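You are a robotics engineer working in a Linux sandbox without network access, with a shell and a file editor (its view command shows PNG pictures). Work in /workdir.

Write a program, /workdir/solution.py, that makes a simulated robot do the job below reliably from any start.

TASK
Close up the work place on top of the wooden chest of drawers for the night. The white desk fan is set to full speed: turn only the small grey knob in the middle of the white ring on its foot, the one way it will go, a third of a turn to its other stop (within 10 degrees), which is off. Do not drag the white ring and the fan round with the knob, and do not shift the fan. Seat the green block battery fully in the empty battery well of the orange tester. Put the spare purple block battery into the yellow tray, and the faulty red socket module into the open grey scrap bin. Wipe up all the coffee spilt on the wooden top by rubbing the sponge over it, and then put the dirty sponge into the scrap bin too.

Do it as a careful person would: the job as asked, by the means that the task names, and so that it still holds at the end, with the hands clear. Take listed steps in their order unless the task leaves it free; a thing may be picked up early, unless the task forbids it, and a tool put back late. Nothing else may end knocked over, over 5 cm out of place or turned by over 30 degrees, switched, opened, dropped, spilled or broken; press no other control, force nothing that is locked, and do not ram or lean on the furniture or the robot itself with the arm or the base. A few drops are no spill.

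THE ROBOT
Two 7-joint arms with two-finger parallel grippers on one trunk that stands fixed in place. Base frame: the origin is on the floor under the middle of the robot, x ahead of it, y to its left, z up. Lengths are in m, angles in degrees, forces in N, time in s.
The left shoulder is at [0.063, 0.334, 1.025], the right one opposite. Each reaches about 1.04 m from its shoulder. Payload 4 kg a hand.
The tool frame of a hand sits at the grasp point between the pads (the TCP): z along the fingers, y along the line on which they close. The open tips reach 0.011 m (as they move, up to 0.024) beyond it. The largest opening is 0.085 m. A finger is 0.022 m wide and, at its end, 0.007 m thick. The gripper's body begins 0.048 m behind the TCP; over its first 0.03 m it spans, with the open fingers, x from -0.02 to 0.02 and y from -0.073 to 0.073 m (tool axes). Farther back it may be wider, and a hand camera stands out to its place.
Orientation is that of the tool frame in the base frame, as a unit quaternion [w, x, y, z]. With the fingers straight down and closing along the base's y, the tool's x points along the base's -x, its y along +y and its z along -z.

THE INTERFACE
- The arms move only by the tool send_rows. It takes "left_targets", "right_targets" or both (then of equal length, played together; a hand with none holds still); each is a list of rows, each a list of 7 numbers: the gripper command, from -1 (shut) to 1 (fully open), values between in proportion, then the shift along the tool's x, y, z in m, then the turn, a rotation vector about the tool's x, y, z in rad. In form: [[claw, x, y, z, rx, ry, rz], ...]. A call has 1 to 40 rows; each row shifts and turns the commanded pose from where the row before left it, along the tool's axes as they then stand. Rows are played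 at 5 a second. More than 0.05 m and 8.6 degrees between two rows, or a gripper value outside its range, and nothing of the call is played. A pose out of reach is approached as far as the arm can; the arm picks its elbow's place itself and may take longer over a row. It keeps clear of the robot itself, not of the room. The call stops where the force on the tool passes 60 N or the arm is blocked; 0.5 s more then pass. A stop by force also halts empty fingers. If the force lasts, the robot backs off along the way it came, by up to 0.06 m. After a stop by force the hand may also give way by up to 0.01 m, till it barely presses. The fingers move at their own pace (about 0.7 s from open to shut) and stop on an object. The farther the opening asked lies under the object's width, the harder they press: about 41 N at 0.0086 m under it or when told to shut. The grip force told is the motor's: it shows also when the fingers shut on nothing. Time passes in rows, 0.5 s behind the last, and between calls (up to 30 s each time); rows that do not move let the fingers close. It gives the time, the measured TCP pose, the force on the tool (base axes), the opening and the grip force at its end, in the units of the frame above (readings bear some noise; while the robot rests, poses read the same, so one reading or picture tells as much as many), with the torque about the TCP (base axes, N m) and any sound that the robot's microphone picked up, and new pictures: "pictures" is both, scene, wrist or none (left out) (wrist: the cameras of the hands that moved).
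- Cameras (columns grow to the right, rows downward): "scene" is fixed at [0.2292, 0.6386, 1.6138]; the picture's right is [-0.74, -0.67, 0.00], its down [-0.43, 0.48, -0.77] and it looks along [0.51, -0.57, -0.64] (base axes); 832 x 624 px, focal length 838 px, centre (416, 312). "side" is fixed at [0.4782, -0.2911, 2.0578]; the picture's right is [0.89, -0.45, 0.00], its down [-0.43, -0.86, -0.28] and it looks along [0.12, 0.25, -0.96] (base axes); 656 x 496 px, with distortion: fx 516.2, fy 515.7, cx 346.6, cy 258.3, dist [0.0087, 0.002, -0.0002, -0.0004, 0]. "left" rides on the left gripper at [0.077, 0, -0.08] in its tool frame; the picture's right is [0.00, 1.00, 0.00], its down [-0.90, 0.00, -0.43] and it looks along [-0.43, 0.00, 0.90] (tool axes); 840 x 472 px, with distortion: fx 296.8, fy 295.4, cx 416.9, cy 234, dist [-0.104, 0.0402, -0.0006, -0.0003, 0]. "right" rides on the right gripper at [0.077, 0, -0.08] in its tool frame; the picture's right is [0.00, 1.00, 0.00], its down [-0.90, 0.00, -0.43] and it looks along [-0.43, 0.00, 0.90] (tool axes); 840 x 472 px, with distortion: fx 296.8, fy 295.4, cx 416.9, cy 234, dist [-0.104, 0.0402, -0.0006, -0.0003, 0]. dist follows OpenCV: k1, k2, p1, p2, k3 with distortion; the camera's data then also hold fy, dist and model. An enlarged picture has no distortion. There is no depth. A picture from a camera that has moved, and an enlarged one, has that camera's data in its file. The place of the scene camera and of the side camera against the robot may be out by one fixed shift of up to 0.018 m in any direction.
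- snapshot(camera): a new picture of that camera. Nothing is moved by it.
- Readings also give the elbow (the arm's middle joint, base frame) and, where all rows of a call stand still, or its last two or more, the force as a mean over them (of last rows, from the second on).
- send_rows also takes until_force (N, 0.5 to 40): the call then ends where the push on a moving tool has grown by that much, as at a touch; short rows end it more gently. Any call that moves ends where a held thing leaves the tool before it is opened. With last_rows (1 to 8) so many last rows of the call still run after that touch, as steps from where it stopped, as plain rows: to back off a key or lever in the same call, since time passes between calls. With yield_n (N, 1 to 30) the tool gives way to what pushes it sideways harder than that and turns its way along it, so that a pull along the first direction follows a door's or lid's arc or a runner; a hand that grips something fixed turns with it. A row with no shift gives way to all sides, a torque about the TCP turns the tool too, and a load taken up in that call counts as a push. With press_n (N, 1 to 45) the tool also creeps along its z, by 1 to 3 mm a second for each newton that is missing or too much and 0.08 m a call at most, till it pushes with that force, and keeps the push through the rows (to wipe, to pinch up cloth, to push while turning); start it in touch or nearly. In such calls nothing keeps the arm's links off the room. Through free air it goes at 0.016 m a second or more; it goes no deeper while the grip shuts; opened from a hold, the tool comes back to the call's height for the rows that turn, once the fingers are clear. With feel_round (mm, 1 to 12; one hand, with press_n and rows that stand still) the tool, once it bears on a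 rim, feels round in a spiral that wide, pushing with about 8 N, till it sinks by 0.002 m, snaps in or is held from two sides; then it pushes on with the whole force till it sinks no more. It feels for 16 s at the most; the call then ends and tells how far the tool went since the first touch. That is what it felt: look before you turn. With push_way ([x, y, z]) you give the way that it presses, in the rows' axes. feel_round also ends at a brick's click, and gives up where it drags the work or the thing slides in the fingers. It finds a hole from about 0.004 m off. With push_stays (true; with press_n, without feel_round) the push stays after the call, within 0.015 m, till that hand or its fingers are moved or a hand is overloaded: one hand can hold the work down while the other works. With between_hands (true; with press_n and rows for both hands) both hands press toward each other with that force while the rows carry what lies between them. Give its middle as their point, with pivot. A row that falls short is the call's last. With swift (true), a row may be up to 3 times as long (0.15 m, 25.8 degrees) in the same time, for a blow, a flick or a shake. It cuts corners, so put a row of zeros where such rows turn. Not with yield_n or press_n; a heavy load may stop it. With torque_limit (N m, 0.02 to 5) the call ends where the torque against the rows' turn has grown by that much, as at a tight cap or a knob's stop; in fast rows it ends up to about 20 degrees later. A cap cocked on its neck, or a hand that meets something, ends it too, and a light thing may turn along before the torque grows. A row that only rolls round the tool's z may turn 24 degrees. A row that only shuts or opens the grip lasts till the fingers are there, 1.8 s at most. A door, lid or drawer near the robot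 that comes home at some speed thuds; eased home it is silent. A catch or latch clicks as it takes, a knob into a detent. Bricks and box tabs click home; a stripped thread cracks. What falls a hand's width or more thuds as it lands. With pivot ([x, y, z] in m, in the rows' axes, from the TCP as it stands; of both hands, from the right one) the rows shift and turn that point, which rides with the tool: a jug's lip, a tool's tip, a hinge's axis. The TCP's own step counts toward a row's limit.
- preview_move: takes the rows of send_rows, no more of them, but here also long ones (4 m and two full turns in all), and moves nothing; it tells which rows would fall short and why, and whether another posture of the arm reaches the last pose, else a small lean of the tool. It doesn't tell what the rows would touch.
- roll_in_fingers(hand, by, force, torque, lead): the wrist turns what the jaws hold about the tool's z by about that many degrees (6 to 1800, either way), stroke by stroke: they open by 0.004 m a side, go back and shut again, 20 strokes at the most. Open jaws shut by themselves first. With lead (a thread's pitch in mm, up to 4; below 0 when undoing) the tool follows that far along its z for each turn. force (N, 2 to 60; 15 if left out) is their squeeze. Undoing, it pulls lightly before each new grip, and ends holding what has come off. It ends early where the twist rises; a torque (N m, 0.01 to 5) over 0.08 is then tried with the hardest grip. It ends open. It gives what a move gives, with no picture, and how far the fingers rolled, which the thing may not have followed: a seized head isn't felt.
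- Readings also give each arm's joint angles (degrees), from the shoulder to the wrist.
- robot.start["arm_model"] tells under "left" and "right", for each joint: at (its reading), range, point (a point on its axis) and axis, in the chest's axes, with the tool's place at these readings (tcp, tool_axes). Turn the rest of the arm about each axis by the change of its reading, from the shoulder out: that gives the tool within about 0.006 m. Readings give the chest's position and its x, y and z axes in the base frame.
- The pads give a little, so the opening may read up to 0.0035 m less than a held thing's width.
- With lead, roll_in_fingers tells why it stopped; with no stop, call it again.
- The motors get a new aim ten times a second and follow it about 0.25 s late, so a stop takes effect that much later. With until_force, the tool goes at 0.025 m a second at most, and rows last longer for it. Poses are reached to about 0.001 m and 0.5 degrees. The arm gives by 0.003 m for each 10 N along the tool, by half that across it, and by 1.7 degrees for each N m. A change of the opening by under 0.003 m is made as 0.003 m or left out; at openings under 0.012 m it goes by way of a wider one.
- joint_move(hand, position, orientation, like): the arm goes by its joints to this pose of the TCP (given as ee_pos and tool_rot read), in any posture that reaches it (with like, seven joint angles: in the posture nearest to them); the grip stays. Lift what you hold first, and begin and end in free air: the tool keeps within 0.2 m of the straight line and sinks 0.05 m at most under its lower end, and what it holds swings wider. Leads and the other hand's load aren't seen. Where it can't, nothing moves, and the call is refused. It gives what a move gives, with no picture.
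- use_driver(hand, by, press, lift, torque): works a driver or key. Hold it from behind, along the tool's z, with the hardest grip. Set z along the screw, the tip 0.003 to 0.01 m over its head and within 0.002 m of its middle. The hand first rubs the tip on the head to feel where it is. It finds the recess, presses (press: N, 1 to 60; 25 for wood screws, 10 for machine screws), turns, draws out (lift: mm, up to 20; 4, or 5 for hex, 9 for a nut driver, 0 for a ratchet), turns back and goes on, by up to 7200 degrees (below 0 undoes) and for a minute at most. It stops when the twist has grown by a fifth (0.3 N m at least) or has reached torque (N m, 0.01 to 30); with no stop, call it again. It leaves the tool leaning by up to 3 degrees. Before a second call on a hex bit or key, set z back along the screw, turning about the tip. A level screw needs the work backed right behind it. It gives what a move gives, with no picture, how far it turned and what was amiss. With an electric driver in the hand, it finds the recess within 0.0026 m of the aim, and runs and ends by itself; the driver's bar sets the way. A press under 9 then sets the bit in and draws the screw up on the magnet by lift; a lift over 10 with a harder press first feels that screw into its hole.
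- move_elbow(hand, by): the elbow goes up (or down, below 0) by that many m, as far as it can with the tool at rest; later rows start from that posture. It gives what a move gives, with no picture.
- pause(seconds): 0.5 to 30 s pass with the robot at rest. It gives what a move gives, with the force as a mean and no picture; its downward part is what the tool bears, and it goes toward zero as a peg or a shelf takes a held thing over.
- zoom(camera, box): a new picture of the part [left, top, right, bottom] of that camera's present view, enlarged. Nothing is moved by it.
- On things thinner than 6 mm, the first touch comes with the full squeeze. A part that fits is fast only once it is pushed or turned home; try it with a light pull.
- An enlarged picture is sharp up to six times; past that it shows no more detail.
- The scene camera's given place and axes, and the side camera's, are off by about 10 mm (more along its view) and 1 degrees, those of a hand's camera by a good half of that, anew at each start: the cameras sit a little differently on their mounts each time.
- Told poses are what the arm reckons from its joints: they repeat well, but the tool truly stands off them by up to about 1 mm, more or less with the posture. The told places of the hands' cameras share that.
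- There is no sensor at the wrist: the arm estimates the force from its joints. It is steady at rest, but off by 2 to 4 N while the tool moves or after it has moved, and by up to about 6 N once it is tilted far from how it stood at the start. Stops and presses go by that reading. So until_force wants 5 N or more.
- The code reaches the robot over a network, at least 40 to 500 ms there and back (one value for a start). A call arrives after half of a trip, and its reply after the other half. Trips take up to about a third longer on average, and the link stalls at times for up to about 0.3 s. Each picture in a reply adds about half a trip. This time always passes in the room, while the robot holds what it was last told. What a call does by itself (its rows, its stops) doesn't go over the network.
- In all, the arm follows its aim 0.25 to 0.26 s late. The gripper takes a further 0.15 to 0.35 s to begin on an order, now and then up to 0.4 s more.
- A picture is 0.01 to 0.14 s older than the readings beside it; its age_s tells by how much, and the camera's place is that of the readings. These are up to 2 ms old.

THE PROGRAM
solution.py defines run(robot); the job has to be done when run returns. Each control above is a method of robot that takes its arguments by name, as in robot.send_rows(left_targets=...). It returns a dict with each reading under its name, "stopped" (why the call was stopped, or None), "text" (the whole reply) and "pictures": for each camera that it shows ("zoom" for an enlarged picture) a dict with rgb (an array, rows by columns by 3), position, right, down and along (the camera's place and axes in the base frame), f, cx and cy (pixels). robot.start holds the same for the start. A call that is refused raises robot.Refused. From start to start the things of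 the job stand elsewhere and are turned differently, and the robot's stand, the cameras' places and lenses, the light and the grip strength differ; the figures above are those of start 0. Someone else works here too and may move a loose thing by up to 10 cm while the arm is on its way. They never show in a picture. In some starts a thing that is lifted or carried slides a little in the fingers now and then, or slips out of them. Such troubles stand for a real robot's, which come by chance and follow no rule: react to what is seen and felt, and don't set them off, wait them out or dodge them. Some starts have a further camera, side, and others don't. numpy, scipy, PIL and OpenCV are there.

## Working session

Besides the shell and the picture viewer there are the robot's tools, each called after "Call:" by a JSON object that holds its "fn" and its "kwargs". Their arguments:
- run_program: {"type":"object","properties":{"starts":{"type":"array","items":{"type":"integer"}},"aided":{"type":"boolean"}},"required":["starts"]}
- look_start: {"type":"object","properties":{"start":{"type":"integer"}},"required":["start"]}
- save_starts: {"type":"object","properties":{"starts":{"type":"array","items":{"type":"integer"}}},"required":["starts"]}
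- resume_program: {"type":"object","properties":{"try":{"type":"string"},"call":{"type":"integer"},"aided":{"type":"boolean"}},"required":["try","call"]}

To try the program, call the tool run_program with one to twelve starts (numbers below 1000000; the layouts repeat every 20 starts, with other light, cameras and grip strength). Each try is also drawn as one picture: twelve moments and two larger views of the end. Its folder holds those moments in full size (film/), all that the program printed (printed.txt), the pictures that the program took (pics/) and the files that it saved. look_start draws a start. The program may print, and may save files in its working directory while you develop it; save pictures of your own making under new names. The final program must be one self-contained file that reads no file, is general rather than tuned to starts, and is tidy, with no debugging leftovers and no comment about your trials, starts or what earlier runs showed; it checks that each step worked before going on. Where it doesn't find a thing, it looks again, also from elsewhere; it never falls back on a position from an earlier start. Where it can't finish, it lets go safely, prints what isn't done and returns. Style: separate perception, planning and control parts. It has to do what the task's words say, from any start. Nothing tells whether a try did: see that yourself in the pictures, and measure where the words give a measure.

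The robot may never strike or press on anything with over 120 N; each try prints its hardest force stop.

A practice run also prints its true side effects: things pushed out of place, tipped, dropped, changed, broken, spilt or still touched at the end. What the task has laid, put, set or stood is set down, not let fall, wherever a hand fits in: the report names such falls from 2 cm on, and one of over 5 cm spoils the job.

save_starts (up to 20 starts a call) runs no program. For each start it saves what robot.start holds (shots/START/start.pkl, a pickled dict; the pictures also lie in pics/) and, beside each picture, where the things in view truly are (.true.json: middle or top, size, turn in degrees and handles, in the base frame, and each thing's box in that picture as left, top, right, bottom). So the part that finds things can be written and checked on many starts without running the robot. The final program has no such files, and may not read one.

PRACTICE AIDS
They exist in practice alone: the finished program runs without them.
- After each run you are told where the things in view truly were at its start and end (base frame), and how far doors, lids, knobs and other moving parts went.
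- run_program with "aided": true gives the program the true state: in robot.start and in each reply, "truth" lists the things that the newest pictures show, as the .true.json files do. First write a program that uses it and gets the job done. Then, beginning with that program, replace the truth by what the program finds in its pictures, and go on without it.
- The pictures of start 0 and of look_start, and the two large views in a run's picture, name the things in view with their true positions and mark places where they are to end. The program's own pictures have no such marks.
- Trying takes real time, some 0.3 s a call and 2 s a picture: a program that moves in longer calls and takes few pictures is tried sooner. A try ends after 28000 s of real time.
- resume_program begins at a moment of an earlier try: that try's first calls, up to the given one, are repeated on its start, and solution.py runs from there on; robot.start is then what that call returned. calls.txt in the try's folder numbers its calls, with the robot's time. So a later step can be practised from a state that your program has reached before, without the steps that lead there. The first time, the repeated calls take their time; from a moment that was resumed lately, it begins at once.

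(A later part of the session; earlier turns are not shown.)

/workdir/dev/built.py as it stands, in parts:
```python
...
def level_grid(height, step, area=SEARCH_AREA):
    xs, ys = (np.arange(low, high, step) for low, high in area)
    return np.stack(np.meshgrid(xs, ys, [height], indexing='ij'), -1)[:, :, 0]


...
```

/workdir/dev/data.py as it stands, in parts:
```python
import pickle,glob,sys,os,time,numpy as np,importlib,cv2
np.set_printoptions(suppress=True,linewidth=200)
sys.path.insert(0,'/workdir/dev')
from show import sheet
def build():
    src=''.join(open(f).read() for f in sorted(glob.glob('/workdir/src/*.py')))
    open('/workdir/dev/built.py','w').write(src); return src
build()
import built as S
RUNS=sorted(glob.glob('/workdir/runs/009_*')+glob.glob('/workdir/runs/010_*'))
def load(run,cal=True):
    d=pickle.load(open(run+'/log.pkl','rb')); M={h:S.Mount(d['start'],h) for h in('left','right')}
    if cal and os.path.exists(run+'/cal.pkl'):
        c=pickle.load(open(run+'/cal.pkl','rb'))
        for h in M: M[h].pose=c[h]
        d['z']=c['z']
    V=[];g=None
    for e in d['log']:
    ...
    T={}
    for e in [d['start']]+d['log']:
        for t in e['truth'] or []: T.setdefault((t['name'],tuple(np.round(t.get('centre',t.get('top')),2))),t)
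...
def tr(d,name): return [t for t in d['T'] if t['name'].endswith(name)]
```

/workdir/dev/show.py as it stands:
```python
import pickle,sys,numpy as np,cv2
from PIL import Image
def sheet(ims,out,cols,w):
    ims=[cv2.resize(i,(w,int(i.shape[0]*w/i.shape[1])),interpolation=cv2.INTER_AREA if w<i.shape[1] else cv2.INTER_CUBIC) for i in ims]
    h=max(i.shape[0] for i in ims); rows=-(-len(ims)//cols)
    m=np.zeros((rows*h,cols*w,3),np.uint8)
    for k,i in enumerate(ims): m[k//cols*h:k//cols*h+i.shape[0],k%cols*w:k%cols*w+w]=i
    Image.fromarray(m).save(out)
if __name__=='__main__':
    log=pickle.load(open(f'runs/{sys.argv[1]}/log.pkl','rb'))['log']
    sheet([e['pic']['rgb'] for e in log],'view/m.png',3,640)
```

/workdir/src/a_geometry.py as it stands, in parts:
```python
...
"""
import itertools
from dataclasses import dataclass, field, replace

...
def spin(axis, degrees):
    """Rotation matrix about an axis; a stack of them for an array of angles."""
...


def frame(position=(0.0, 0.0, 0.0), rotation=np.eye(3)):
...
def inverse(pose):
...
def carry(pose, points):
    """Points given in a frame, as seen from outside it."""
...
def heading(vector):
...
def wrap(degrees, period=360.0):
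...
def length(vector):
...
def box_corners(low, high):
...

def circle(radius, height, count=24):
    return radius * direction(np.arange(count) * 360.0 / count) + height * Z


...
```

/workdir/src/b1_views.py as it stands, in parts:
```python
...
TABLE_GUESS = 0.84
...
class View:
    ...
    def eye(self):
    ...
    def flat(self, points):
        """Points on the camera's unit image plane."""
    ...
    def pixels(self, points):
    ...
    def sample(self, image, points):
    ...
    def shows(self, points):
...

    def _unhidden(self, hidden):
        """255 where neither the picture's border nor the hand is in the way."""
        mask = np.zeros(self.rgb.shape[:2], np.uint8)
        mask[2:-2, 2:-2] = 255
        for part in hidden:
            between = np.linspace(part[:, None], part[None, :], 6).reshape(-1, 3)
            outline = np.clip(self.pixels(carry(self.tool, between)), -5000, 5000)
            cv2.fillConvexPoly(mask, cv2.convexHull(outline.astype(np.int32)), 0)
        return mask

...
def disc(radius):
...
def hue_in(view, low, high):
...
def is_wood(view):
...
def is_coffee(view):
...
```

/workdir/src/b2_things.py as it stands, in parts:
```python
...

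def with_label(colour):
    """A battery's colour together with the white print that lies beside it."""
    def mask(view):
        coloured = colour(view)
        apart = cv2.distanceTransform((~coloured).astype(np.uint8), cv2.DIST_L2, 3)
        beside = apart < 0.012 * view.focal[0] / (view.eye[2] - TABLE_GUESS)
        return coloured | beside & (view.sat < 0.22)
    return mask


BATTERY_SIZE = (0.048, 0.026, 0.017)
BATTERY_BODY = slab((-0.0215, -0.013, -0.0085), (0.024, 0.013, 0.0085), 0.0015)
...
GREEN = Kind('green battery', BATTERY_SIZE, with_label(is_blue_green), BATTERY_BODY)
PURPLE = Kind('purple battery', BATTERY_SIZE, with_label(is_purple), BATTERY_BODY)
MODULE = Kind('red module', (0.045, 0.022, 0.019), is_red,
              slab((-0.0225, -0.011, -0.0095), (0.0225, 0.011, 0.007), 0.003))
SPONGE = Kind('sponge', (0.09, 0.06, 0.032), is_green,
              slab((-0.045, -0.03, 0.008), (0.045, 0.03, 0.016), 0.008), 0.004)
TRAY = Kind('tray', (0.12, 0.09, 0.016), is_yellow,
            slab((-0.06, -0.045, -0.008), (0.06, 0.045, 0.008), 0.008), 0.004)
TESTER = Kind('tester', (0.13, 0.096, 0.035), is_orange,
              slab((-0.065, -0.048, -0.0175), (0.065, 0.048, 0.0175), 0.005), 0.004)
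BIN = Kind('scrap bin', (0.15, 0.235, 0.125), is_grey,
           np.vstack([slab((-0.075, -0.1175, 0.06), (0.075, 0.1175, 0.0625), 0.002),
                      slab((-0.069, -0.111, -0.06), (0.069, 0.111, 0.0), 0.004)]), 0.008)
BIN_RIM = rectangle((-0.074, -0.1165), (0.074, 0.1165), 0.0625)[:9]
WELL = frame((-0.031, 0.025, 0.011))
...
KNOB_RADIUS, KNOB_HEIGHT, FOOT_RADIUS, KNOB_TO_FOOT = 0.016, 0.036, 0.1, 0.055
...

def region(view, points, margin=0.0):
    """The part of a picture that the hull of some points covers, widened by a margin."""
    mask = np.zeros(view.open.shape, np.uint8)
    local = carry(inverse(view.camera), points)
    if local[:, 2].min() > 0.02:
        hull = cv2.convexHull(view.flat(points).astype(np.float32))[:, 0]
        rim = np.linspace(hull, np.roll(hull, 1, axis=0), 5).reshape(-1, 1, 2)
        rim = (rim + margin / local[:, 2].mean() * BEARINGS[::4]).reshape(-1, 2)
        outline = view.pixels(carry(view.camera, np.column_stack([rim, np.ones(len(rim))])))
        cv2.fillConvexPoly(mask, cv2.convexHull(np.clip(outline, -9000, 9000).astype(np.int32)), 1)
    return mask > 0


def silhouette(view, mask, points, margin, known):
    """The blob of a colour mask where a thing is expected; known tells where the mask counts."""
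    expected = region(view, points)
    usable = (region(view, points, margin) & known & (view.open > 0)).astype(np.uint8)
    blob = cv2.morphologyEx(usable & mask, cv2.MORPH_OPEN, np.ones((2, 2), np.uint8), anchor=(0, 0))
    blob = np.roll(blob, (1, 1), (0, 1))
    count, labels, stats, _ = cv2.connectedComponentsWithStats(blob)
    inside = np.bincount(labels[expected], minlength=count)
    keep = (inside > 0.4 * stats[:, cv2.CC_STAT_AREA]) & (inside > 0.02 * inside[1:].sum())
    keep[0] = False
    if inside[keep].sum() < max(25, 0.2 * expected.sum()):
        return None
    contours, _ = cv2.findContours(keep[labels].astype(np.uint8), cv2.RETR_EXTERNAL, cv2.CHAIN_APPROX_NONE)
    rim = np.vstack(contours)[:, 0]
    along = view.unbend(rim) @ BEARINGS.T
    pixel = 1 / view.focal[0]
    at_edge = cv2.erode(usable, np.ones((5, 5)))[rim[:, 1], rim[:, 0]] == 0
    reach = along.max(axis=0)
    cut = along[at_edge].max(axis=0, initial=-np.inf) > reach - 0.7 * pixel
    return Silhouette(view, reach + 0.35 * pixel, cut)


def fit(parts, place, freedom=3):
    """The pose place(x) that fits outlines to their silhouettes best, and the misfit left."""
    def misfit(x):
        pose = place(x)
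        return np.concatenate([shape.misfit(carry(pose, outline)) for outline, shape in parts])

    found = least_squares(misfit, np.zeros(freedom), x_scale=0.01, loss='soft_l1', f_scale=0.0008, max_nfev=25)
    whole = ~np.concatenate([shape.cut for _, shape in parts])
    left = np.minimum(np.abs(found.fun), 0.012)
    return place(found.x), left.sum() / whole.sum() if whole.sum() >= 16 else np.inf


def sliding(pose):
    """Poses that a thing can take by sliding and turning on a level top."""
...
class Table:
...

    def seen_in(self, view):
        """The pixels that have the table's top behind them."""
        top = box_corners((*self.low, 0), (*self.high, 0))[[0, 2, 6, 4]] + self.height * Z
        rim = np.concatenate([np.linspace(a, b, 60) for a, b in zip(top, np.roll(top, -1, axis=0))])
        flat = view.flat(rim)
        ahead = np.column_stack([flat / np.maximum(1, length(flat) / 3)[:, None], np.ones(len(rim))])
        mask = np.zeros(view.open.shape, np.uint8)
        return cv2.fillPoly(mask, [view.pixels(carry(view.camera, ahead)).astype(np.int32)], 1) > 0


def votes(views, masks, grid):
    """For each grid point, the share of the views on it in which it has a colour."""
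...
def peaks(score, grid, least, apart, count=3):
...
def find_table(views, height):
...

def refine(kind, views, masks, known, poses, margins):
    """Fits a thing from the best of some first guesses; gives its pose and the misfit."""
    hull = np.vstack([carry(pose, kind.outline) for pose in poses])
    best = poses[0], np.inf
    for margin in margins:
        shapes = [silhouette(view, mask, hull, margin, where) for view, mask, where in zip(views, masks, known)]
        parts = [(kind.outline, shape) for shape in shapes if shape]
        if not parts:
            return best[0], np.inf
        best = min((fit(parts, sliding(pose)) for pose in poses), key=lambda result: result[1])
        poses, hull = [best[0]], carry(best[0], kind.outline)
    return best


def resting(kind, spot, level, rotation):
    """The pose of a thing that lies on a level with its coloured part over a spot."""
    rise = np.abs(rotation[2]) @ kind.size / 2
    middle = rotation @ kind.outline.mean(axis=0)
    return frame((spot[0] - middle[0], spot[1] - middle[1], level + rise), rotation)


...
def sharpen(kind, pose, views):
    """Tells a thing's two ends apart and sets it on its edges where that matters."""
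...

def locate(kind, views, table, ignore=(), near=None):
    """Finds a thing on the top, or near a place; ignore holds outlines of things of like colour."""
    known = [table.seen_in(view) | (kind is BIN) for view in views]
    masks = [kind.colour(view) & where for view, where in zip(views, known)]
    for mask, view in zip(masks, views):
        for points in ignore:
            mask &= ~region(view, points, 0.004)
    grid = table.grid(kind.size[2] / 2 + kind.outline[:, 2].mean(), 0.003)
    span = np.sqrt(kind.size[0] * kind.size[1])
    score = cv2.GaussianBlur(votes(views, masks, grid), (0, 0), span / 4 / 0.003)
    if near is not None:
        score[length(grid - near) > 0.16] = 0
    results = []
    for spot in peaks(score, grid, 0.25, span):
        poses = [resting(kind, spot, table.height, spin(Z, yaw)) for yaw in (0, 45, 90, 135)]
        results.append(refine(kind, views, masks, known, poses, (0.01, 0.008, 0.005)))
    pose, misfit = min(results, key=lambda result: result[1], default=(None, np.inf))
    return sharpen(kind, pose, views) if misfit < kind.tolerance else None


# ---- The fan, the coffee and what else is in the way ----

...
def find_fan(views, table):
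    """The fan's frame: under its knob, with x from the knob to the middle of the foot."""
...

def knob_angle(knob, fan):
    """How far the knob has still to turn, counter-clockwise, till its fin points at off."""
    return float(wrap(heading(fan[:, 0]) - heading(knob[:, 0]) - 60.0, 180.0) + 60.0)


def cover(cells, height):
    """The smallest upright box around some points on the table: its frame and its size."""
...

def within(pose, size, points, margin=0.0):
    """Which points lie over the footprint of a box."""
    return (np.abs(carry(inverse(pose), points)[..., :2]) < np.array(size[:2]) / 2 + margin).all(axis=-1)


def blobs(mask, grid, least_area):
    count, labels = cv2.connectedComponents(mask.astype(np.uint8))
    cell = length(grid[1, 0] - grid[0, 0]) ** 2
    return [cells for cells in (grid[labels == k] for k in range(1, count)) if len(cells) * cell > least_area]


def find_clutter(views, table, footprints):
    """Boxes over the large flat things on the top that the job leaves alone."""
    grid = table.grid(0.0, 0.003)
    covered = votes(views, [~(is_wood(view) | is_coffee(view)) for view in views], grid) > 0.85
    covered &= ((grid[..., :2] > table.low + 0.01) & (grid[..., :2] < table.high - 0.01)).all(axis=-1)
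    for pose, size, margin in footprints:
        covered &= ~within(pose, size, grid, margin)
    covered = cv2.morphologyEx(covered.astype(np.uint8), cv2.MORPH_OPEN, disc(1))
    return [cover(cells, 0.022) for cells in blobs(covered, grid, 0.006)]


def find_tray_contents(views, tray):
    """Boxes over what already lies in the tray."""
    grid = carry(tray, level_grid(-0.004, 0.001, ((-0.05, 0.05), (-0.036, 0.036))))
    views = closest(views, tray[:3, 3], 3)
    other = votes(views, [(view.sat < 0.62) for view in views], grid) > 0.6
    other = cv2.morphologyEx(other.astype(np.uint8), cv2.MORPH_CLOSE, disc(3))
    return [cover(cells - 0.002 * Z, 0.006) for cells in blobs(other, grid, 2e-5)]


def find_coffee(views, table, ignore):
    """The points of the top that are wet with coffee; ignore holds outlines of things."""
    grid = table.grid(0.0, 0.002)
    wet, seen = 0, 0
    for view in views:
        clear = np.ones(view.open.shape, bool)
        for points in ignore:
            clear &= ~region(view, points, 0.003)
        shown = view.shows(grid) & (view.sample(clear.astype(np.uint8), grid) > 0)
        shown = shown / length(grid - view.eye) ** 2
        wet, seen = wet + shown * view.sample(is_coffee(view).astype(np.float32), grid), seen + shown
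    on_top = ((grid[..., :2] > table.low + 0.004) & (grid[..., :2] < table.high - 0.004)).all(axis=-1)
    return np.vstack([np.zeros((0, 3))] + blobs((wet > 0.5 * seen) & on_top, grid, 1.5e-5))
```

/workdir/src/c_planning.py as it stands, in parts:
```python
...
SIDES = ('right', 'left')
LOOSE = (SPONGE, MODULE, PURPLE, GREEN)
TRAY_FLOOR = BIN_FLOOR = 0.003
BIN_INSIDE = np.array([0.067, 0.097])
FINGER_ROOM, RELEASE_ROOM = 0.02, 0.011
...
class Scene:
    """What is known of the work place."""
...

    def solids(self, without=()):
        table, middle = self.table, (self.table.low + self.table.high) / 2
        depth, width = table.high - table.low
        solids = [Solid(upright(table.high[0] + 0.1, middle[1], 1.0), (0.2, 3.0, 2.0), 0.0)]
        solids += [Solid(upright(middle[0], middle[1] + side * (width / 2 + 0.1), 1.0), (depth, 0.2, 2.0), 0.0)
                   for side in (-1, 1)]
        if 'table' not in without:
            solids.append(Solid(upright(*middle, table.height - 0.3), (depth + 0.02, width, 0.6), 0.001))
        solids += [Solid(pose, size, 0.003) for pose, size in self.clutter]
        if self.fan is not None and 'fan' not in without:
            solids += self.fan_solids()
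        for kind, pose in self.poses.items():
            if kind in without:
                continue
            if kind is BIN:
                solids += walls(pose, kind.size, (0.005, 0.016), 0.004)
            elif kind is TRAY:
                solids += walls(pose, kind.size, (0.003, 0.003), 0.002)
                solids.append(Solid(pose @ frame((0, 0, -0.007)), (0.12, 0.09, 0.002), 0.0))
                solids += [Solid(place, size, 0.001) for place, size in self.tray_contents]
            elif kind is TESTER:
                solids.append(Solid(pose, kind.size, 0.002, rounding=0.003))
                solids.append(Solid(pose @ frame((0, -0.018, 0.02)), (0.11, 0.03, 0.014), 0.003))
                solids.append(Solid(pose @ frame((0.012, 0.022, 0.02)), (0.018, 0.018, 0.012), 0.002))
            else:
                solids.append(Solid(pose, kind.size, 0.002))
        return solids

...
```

View /workdir/view/m.png

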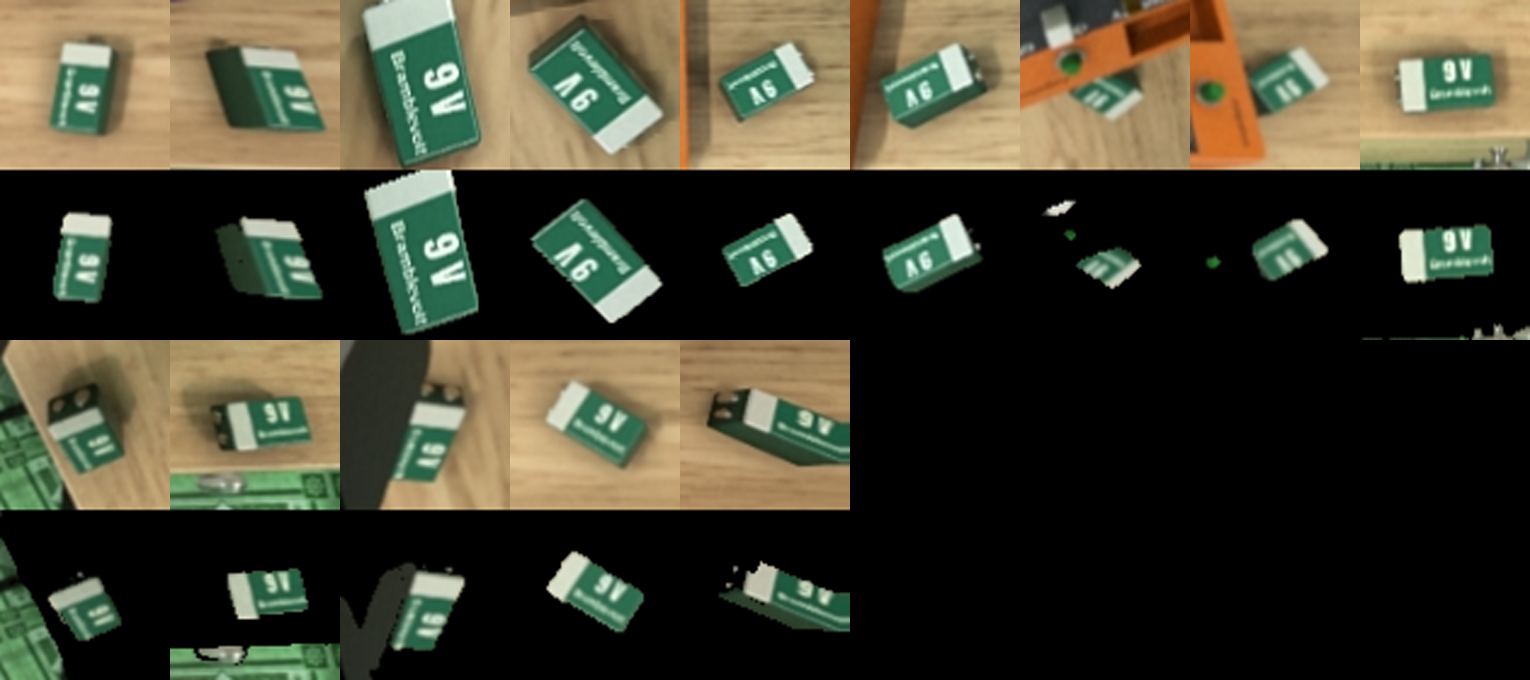

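```bash
cd /workdir; python3 - <<'E'
p='src/a_geometry.py'; s=open(p).read()
s=s.replace("import itertools\n","import copy\nimport itertools\n")
s=s.replace('''def circle(radius''','''def hull_of(pose, size):
    """The corners of a box that is centred on a pose."""
    return carry(pose, box_corners(-np.array(size) / 2, np.array(size) / 2))


def within(pose, size, points, margin=0.0):
    """Which points lie over the footprint of a box."""
    return (np.abs(carry(inverse(pose), points)[..., :2]) < np.array(size[:2]) / 2 + margin).all(axis=-1)


def circle(radius''')
open(p,'w').write(s)

p='src/b1_views.py'; s=open(p).read()
s=s.replace('''    def _unhidden(self, hidden):''','''    def region(self, points, margin=0.0):
        """The pixels that the hull of some points covers, widened by a margin."""
        mask = np.zeros(self.open.shape, np.uint8)
        depths = carry(inverse(self.camera), points)[:, 2]
        if (depths > 0.02).sum() > 2:
            hull = cv2.convexHull(self.flat(points[depths > 0.02]).astype(np.float32))[:, 0]
            rim = np.linspace(hull, np.roll(hull, 1, axis=0), 5).reshape(-1, 1, 2)
            rim = (rim + margin / max(depths.mean(), 0.05) * circle(1.0, 0.0, 12)[:, :2]).reshape(-1, 2)
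            outline = self.pixels(carry(self.camera, np.column_stack([rim, np.ones(len(rim))])))
            cv2.fillConvexPoly(mask, cv2.convexHull(np.clip(outline, -9000, 9000).astype(np.int32)), 1)
        return mask > 0

    def without(self, hulls, margin=0.003):
        """The same view with some convex bodies blanked out."""
        view = copy.copy(self)
        view.open = self.open.copy()
        for points in hulls:
            view.open[self.region(points, margin)] = 0
        return view

    def _unhidden(self, hidden):''')
open(p,'w').write(s)

p='src/b2_things.py'; s=open(p).read()
a=s.index("def region(view"); b=s.index("def silhouette(")
s=s[:a]+s[b:]
s=s.replace("region(view, points)","view.region(points)").replace("region(view, points, margin)","view.region(points, margin)")
a=s.index("def with_label("); b=s.index("BATTERY_SIZE =")
s=s[:a]+'''def with_label(colour):
    """A battery's colour together with its white print and its dark faces."""
    def mask(view):
        coloured = cv2.morphologyEx(colour(view).astype(np.uint8), cv2.MORPH_OPEN, np.ones((3, 3)))
        apart = cv2.distanceTransform(1 - coloured, cv2.DIST_L2, 3) * (view.eye[2] - TABLE_GUESS) / view.focal[0]
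        shaded = (view.val < 0.22) | (view.val < 0.45) & ~hue_in(view, 12, 60)
        return colour(view) | (apart < 0.013) & (view.sat < 0.22) | (apart < 0.024) & shaded
    return mask


'''+s[b:]
a=s.index("def refine("); b=s.index("def resting(")
s=s[:a]+'''def refine(kind, sights, poses, margins=(0.01, 0.008, 0.005)):
    """Fits a thing from the best of some guesses to (view, mask, known) triples.

    Gives its pose and the misfit.
    """
    hull = np.vstack([carry(pose, kind.outline) for pose in poses])
    best = poses[0], np.inf
    for margin in margins:
        shapes = [silhouette(view, mask, hull, margin, known) for view, mask, known in sights]
        shapes = [shape for shape in shapes if shape]
        if not shapes:
            return best[0], np.inf
        best = min((fit(kind.outline, shapes, sliding(pose)) for pose in poses), key=lambda result: result[1])
        poses, hull = [best[0]], carry(best[0], kind.outline)
    return best


'''+s[b:]
s=s.replace('''def fit(parts, place, freedom=3):
    """The pose place(x) that fits outlines to their silhouettes best, and the misfit left."""
    def misfit(x):
        pose = place(x)
        return np.concatenate([shape.misfit(carry(pose, outline)) for outline, shape in parts])

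    found = least_squares(misfit, np.zeros(freedom), x_scale=0.01, loss='soft_l1', f_scale=0.0008, max_nfev=25)
    whole = ~np.concatenate([shape.cut for _, shape in parts])
''','''def fit(outline, shapes, place):
    """The pose place(x) that fits an outline to its silhouettes best, and the misfit left."""
    def misfit(x):
        points = carry(place(x), outline)
        return np.concatenate([shape.misfit(points) for shape in shapes])

    found = least_squares(misfit, np.zeros(3), x_scale=0.01, loss='soft_l1', f_scale=0.0008, max_nfev=25)
    whole = ~np.concatenate([shape.cut for shape in shapes])
''')
a=s.index("def locate("); b=s.index("# ---- The fan")
s=s[:a]+'''def levels_under(spot, table, others):
    """The heights at which a small thing may rest at a spot."""
    floors = {TRAY: [TRAY_FLOOR], BIN: [BIN_FLOOR], TESTER: [WELL_FLOOR, TESTER.size[2]]}
    levels = [level for kind in floors if kind in others and within(others[kind], kind.size, spot[None], 0.01)[0]
              for level in floors[kind]]
    return table.height + np.array([0.0] + levels)


def in_front(view, spot, others):
    """The hulls of those things that may hide a spot from a view."""
    hulls = [hull_of(pose, kind.size) for kind, pose in others.items() if not within(pose, kind.size, spot[None])[0]]
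    away = (spot - view.eye)[:2]
    return [hull for hull in hulls if ((hull - spot)[:, :2] @ away).min() < 0]


def locate(kind, views, table, others, near=None, radius=0.16):
    """Finds a thing on the top, or near a place; others holds the poses of the other things."""
    if kind is GREEN and SPONGE in others:
        views = [view.without([hull_of(others[SPONGE], SPONGE.size)]) for view in views]
    known = [table.seen_in(view) | (kind is BIN) for view in views]
    masks = [kind.colour(view) & where for view, where in zip(views, known)]
    grid = table.grid(kind.size[2] / 2 + kind.outline[:, 2].mean(), 0.003)
    span = np.sqrt(kind.size[0] * kind.size[1])
    score = cv2.GaussianBlur(votes(views, masks, grid), (0, 0), span / 4 / 0.003)
    if near is not None:
        score[length((grid - near)[..., :2]) > radius] = 0
    spots, results = peaks(score, grid, 0.25, span), []
    faces = [np.eye(3)] + ([spin(X, 90.0), spin(Y, 90.0)] if kind in LOOSE else [])
    for face in faces:
        for spot in spots:
            sights = [(view.without(in_front(view, spot, others)), mask, where)
                      for view, mask, where in zip(views, masks, known)]
            for level in levels_under(spot, table, others if kind in LOOSE else {}):
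                results.append(refine(kind, sights, [resting(kind, spot, level, spin(Z, yaw) @ face)
                                                     for yaw in (0, 45, 90, 135)]))
        pose, misfit = min(results, key=lambda result: result[1], default=(None, np.inf))
        if misfit < kind.tolerance / 2:
            break
    return sharpen(kind, pose, views) if misfit < kind.tolerance else None


def slipping(tool, held):
    """Poses that a thing can take by sliding and turning between the pads."""
    pad = frame(0.012 * Z)
    return lambda x: tool @ pad @ frame((x[0], 0, x[1]), spin(Y, 1500 * x[2])) @ inverse(pad) @ held


def find_held(kind, view, held):
    """The pose in the tool frame of a thing between the pads, from what it was before."""
    mask, misfit = kind.colour(view), np.inf
    for margin in (0.014, 0.006):
        shape = silhouette(view, mask, carry(view.tool @ held, kind.outline), margin, True)
        if shape is None:
            return None
        pose, misfit = fit(kind.outline, [shape], slipping(view.tool, held))
        held = inverse(view.tool) @ pose
    return held if misfit < kind.tolerance else None


'''+s[b:]
a=s.index("def within("); b=s.index("def blobs(")
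s=s[:a]+s[b:]
a=s.index("def find_clutter("); b=s.index("def find_tray_contents(")
s=s[:a]+'''def find_clutter(views, table, hulls):
    """Boxes over the large flat things on the top that the job leaves alone."""
    grid = table.grid(0.0, 0.003)
    views = [view.without(hulls, 0.008) for view in views]
    covered = votes(views, [~(is_wood(view) | is_coffee(view)) for view in views], grid) > 0.85
    covered = cv2.morphologyEx((covered & table.holds(grid, 0.012)).astype(np.uint8), cv2.MORPH_OPEN, disc(2))
    return [cover(cells, 0.022) for cells in blobs(covered, grid, 0.006)]


'''+s[b:]
a=s.index("def find_coffee(")
s=s[:a]+'''def find_coffee(views, table, hulls):
    """The points of the top that are wet with coffee, and those that no view shows."""
    grid = table.grid(0.0, 0.002)
    wet, seen = 0, 0
    for view in views:
        weight = view.without(hulls).shows(grid) / length(grid - view.eye) ** 4
        wet, seen = wet + weight * view.sample(is_coffee(view).astype(np.float32), grid), seen + weight
    patches = blobs((wet > 0.5 * seen) & table.holds(grid, 0.004), grid, 1.5e-5)
    return patches, grid[seen == 0]
'''
s=s.replace('''    def seen_in(self, view):''','''    def holds(self, points, margin=0.0):
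        return ((points[..., :2] > self.low + margin) & (points[..., :2] < self.high - margin)).all(axis=-1)

    def seen_in(self, view):''')
s=s.replace("BIN_RIM =","LOOSE = (SPONGE, MODULE, PURPLE, GREEN)\nTRAY_FLOOR, BIN_FLOOR, WELL_FLOOR = 0.003, 0.003, 0.02\nBIN_RIM =")
s=s.replace('''def knob_angle(''','''def fan_hulls(fan):
    """The fan's foot and its head, as convex bodies."""
    foot = [circle(FOOT_RADIUS, 0.0) + KNOB_TO_FOOT * X, circle(0.04, 0.06), circle(0.03, 0.15) + 0.09 * X]
    head = [circle(radius, depth) @ spin(Y, -90.0) + 0.265 * Z for radius, depth in ((0.14, -0.01), (0.14, 0.08), (0.07, 0.2))]
    return [carry(fan, np.vstack(part)) for part in (foot, head)]


def knob_angle(''')
open(p,'w').write(s)
p='src/c_planning.py'; s=open(p).read()
s=s.replace("LOOSE = (SPONGE, MODULE, PURPLE, GREEN)\nTRAY_FLOOR = BIN_FLOOR = 0.003\n","")
s=s.replace('''    def solids(self, without=()):''','''    def others(self, kind):
        return {other: pose for other, pose in self.poses.items() if other is not kind}

    def hulls(self):
        things = [hull_of(pose, kind.size) for kind, pose in self.poses.items()]
        return things + ([] if self.fan is None else fan_hulls(self.fan))

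    def solids(self, without=()):''')
open(p,'w').write(s)
E
cat > dev/t4.py <<'E'
from data import *
def err(pose,ts,per=180):
    if pose is None: return 'none'
    t=min(ts,key=lambda t:np.linalg.norm(t['centre']-pose[:3,3]))
    y=t.get('yaw'); 
    if y is None: c=np.array(t['corners']); e=c[1]-c[0]; e2=c[2]-c[1]; y=S.heading(e if S.length(e)>S.length(e2) else e2)
    e=(pose[:3,3]-t['centre'])*1000
    return f"{e[0]:4.1f} {e[1]:4.1f} {S.wrap(S.heading(pose[:,0])-y,per):4.1f}"+('' if pose[2,2]>.9 and abs(e[2])<2 else '!!')
if __name__=='__main__':
  ims=[]
  for r in RUNS[int(sys.argv[1])::2]:
    d=load(r); V=[v for v in d['V'] if v.tag=='s']; t=time.time(); T=S.find_table(V,d['z']); o=[]; sc=S.Scene(T)
    for k,n in((S.BIN,'bin'),(S.TESTER,'tester'),(S.TRAY,'tray'),(S.SPONGE,'sponge'),(S.MODULE,'module'),(S.PURPLE,'battery'),(S.GREEN,'battery')):
        p=S.locate(k,V,T,sc.poses)
        if p is not None: sc.poses[k]=p
        o.append(f"{err(p,[t for t in tr(d,n) if 'centre' in t],360 if n in('tester','bin','battery') else 180)}")
    sc.fan=fan=S.find_fan(V,T); K=np.array(tr(d,'dial')[0]['centre'])
    cl=S.find_clutter(V,T,sc.hulls()); co,_=S.find_coffee(V,T,sc.hulls())
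    o0=np.array([K[0]-.697,K[1]+.413,0])
    f=lambda L:[(np.round(p[:2,3]-o0[:2],2).tolist(),np.round(s[:2],2).tolist()) for p,s in L]
    print(r[-3:],round(time.time()-t),'|'.join(o),'\n    cl',f(cl),'co',[(len(c),np.round(c.mean(0)-o0,2)[:2].tolist()) for c in co])
E
python3 dev/t4.py 0 > /tmp/a.txt 2>&1 & sleep 1; python3 dev/t4.py 1 > /tmp/b.txt 2>&1; wait; cat /tmp/a.txt /tmp/b.txt
```

```text
101 3  1.0 -1.0  0.2!!|-0.2  0.4  0.1| 0.5  0.0  0.1!!| 1.1  0.4  0.0!!|-0.6 -0.0  0.0!!|-0.9 -0.1  0.6!!|-1.1  0.5  0.9!! 
    cl [([0.66, 0.49], [0.2, 0.15])] co [(1640, [0.67, 0.12]), (5, [0.64, -0.14]), (54, [0.71, 0.18])]
103 3  1.6  0.5 -0.7| 0.3  0.3 -0.0!!| 0.8  0.1 -0.0| 0.7  0.2 -0.7| 0.3 -0.0 -0.5!!|-1.0  0.6 -0.6|-0.6  0.2 -0.8 
    cl [([0.68, 0.48], [0.23, 0.16])] co [(1613, [0.67, 0.12]), (60, [0.71, 0.18])]
105 3 -0.3 -2.9  0.0| 2.0 -0.1  0.1!!| 0.6 -0.5 -0.1| 0.6 -0.4 -1.6| 0.1 -0.9  0.1|-0.8  0.2  0.4| 0.2  0.7 -1.2 
    cl [([0.63, 0.49], [0.15, 0.14])] co [(1628, [0.67, 0.12]), (67, [0.71, 0.18])]
108 3 -0.3 -2.1  0.2| 1.0  0.1  0.0!!| 0.5  0.0  0.1| 1.1 -2.5  0.5|-0.4 -0.3  1.0|-1.0  0.2  0.2|-0.2  0.3  0.5 
    cl [([0.67, 0.48], [0.23, 0.18])] co [(1595, [0.67, 0.12])]
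110 3  1.3  1.6  0.1| 0.6  0.4  0.0!!| 1.1  0.3  0.1| 1.4  0.5  0.1| 0.9  0.2 -0.1| 0.5  0.8  1.8| 0.1 -0.1 -0.0 
    cl [([0.67, 0.49], [0.15, 0.22])] co [(1593, [0.67, 0.12])]
115 3  1.5  1.7 -0.6| 0.5  0.0  0.4!!| 0.7  1.6  0.3|-1.3  2.0  1.4|-1.8  1.5  1.3| 0.2  0.4 -0.0| 0.7  0.3  2.0 
    cl [([0.67, 0.48], [0.16, 0.23])] co [(1644, [0.67, 0.12]), (55, [0.71, 0.18])]
118 4  1.3 -1.6 -0.4| 0.6 -0.7 -0.3!!| 1.2 -1.4 -0.2| 0.2 -0.2  1.5|-0.1 -2.0 -1.3|-0.6 -1.0  1.0|-1.5 -0.6 -0.7 
    cl [([0.68, 0.47], [0.17, 0.23]), ([0.94, 0.64], [0.09, 0.09])] co [(1609, [0.67, 0.12])]
102 3  0.7 -0.9 -0.4| 0.3 -1.0  0.2!!| 0.6  0.0  0.3| 1.2 -0.6 -0.2|-0.8 -0.3 -0.8|-0.8  0.3  0.9|-0.1 -0.0 -0.5 
    cl [([0.67, 0.48], [0.16, 0.22])] co [(1615, [0.67, 0.12])]
104 3 -3.1 -1.7 -0.4|-0.4 -0.3  0.2!!|-1.1 -0.1  0.2| 0.9 -0.9 -0.6|-1.3 -0.6 -0.8|-1.6 -0.5 -1.3|-1.8 -0.1 -0.6 
    cl [([0.67, 0.48], [0.23, 0.16])] co [(1599, [0.67, 0.12])]
106 3  2.2  1.5 -0.4| 0.6 -0.4  0.0!!| 1.6 -0.6  0.2| 0.5  0.6  1.6|-0.2 -0.7  2.0|-0.2 -0.2  0.5|-0.9 -0.3  0.4 
    cl [([0.67, 0.48], [0.16, 0.22])] co [(1588, [0.67, 0.12])]
109 3  2.2  0.1  0.2| 1.6 -0.9 -0.0!!| 1.7 -0.4  0.1| 1.9  0.5 -0.0|-0.6  0.4  0.5| 0.6 -0.2 -0.5| 1.7 -1.2 -0.5 
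    cl [([0.68, 0.49], [0.16, 0.25])] co [(1601, [0.67, 0.12])]
114 4  0.5 -3.8 -0.8| 0.2 -0.3  0.1!!| 0.8 -1.2  0.2|-0.3  0.2 -0.3|-0.3 -1.1  1.0|-1.5 -0.1  0.6|-1.1  1.1 -1.5 
    cl [([0.67, 0.47], [0.18, 0.22])] co [(1631, [0.67, 0.12]), (42, [0.71, 0.18])]
116 3  1.2 -2.4  0.1| 0.3 -0.0  0.0!!|-0.2 -0.3 -0.1| 0.1 -0.7 -0.6| 0.3 -0.1  1.0|-1.1  0.2  0.0|-0.3  1.0  0.1 
    cl [([0.67, 0.48], [0.22, 0.16])] co [(1596, [0.67, 0.12])]
119 3 -1.1 -2.7  0.0| 0.7  0.4  0.3!!|-0.4 -0.5  0.4|-0.5 -0.1  0.9|-0.7 -0.1  0.7|-0.4  0.2 -1.1|-0.2  1.0 -0.2 
    cl [([0.67, 0.48], [0.16, 0.23])] co [(1576, [0.67, 0.12])]
```

```bash
cd /workdir; cat > dev/t12.py <<'E'
from data import *
ims=[]
for r in RUNS:
    d=load(r); V=[v for v in d['V'] if v.tag=='s']; K=np.array(tr(d,'dial')[0]['centre']); o0=np.array([K[0]-.697,K[1]+.413,0])
    g=S.level_grid(.84,.001,((.58,.78),(.03,.23)))[::-1,::-1]+o0
    v=V[0]; im=v.sample(v.rgb,g); m=v.sample(S.is_coffee(v).astype(np.uint8),g)>0
    im=im.copy(); e=m&~cv2.erode(m.astype(np.uint8),np.ones((3,3))).astype(bool); im[e]=(0,0,255)
    ims.append(im)
sheet(ims,'view/m.png',7,200)
E
python3 dev/t12.py
```

```text
(no output)
```

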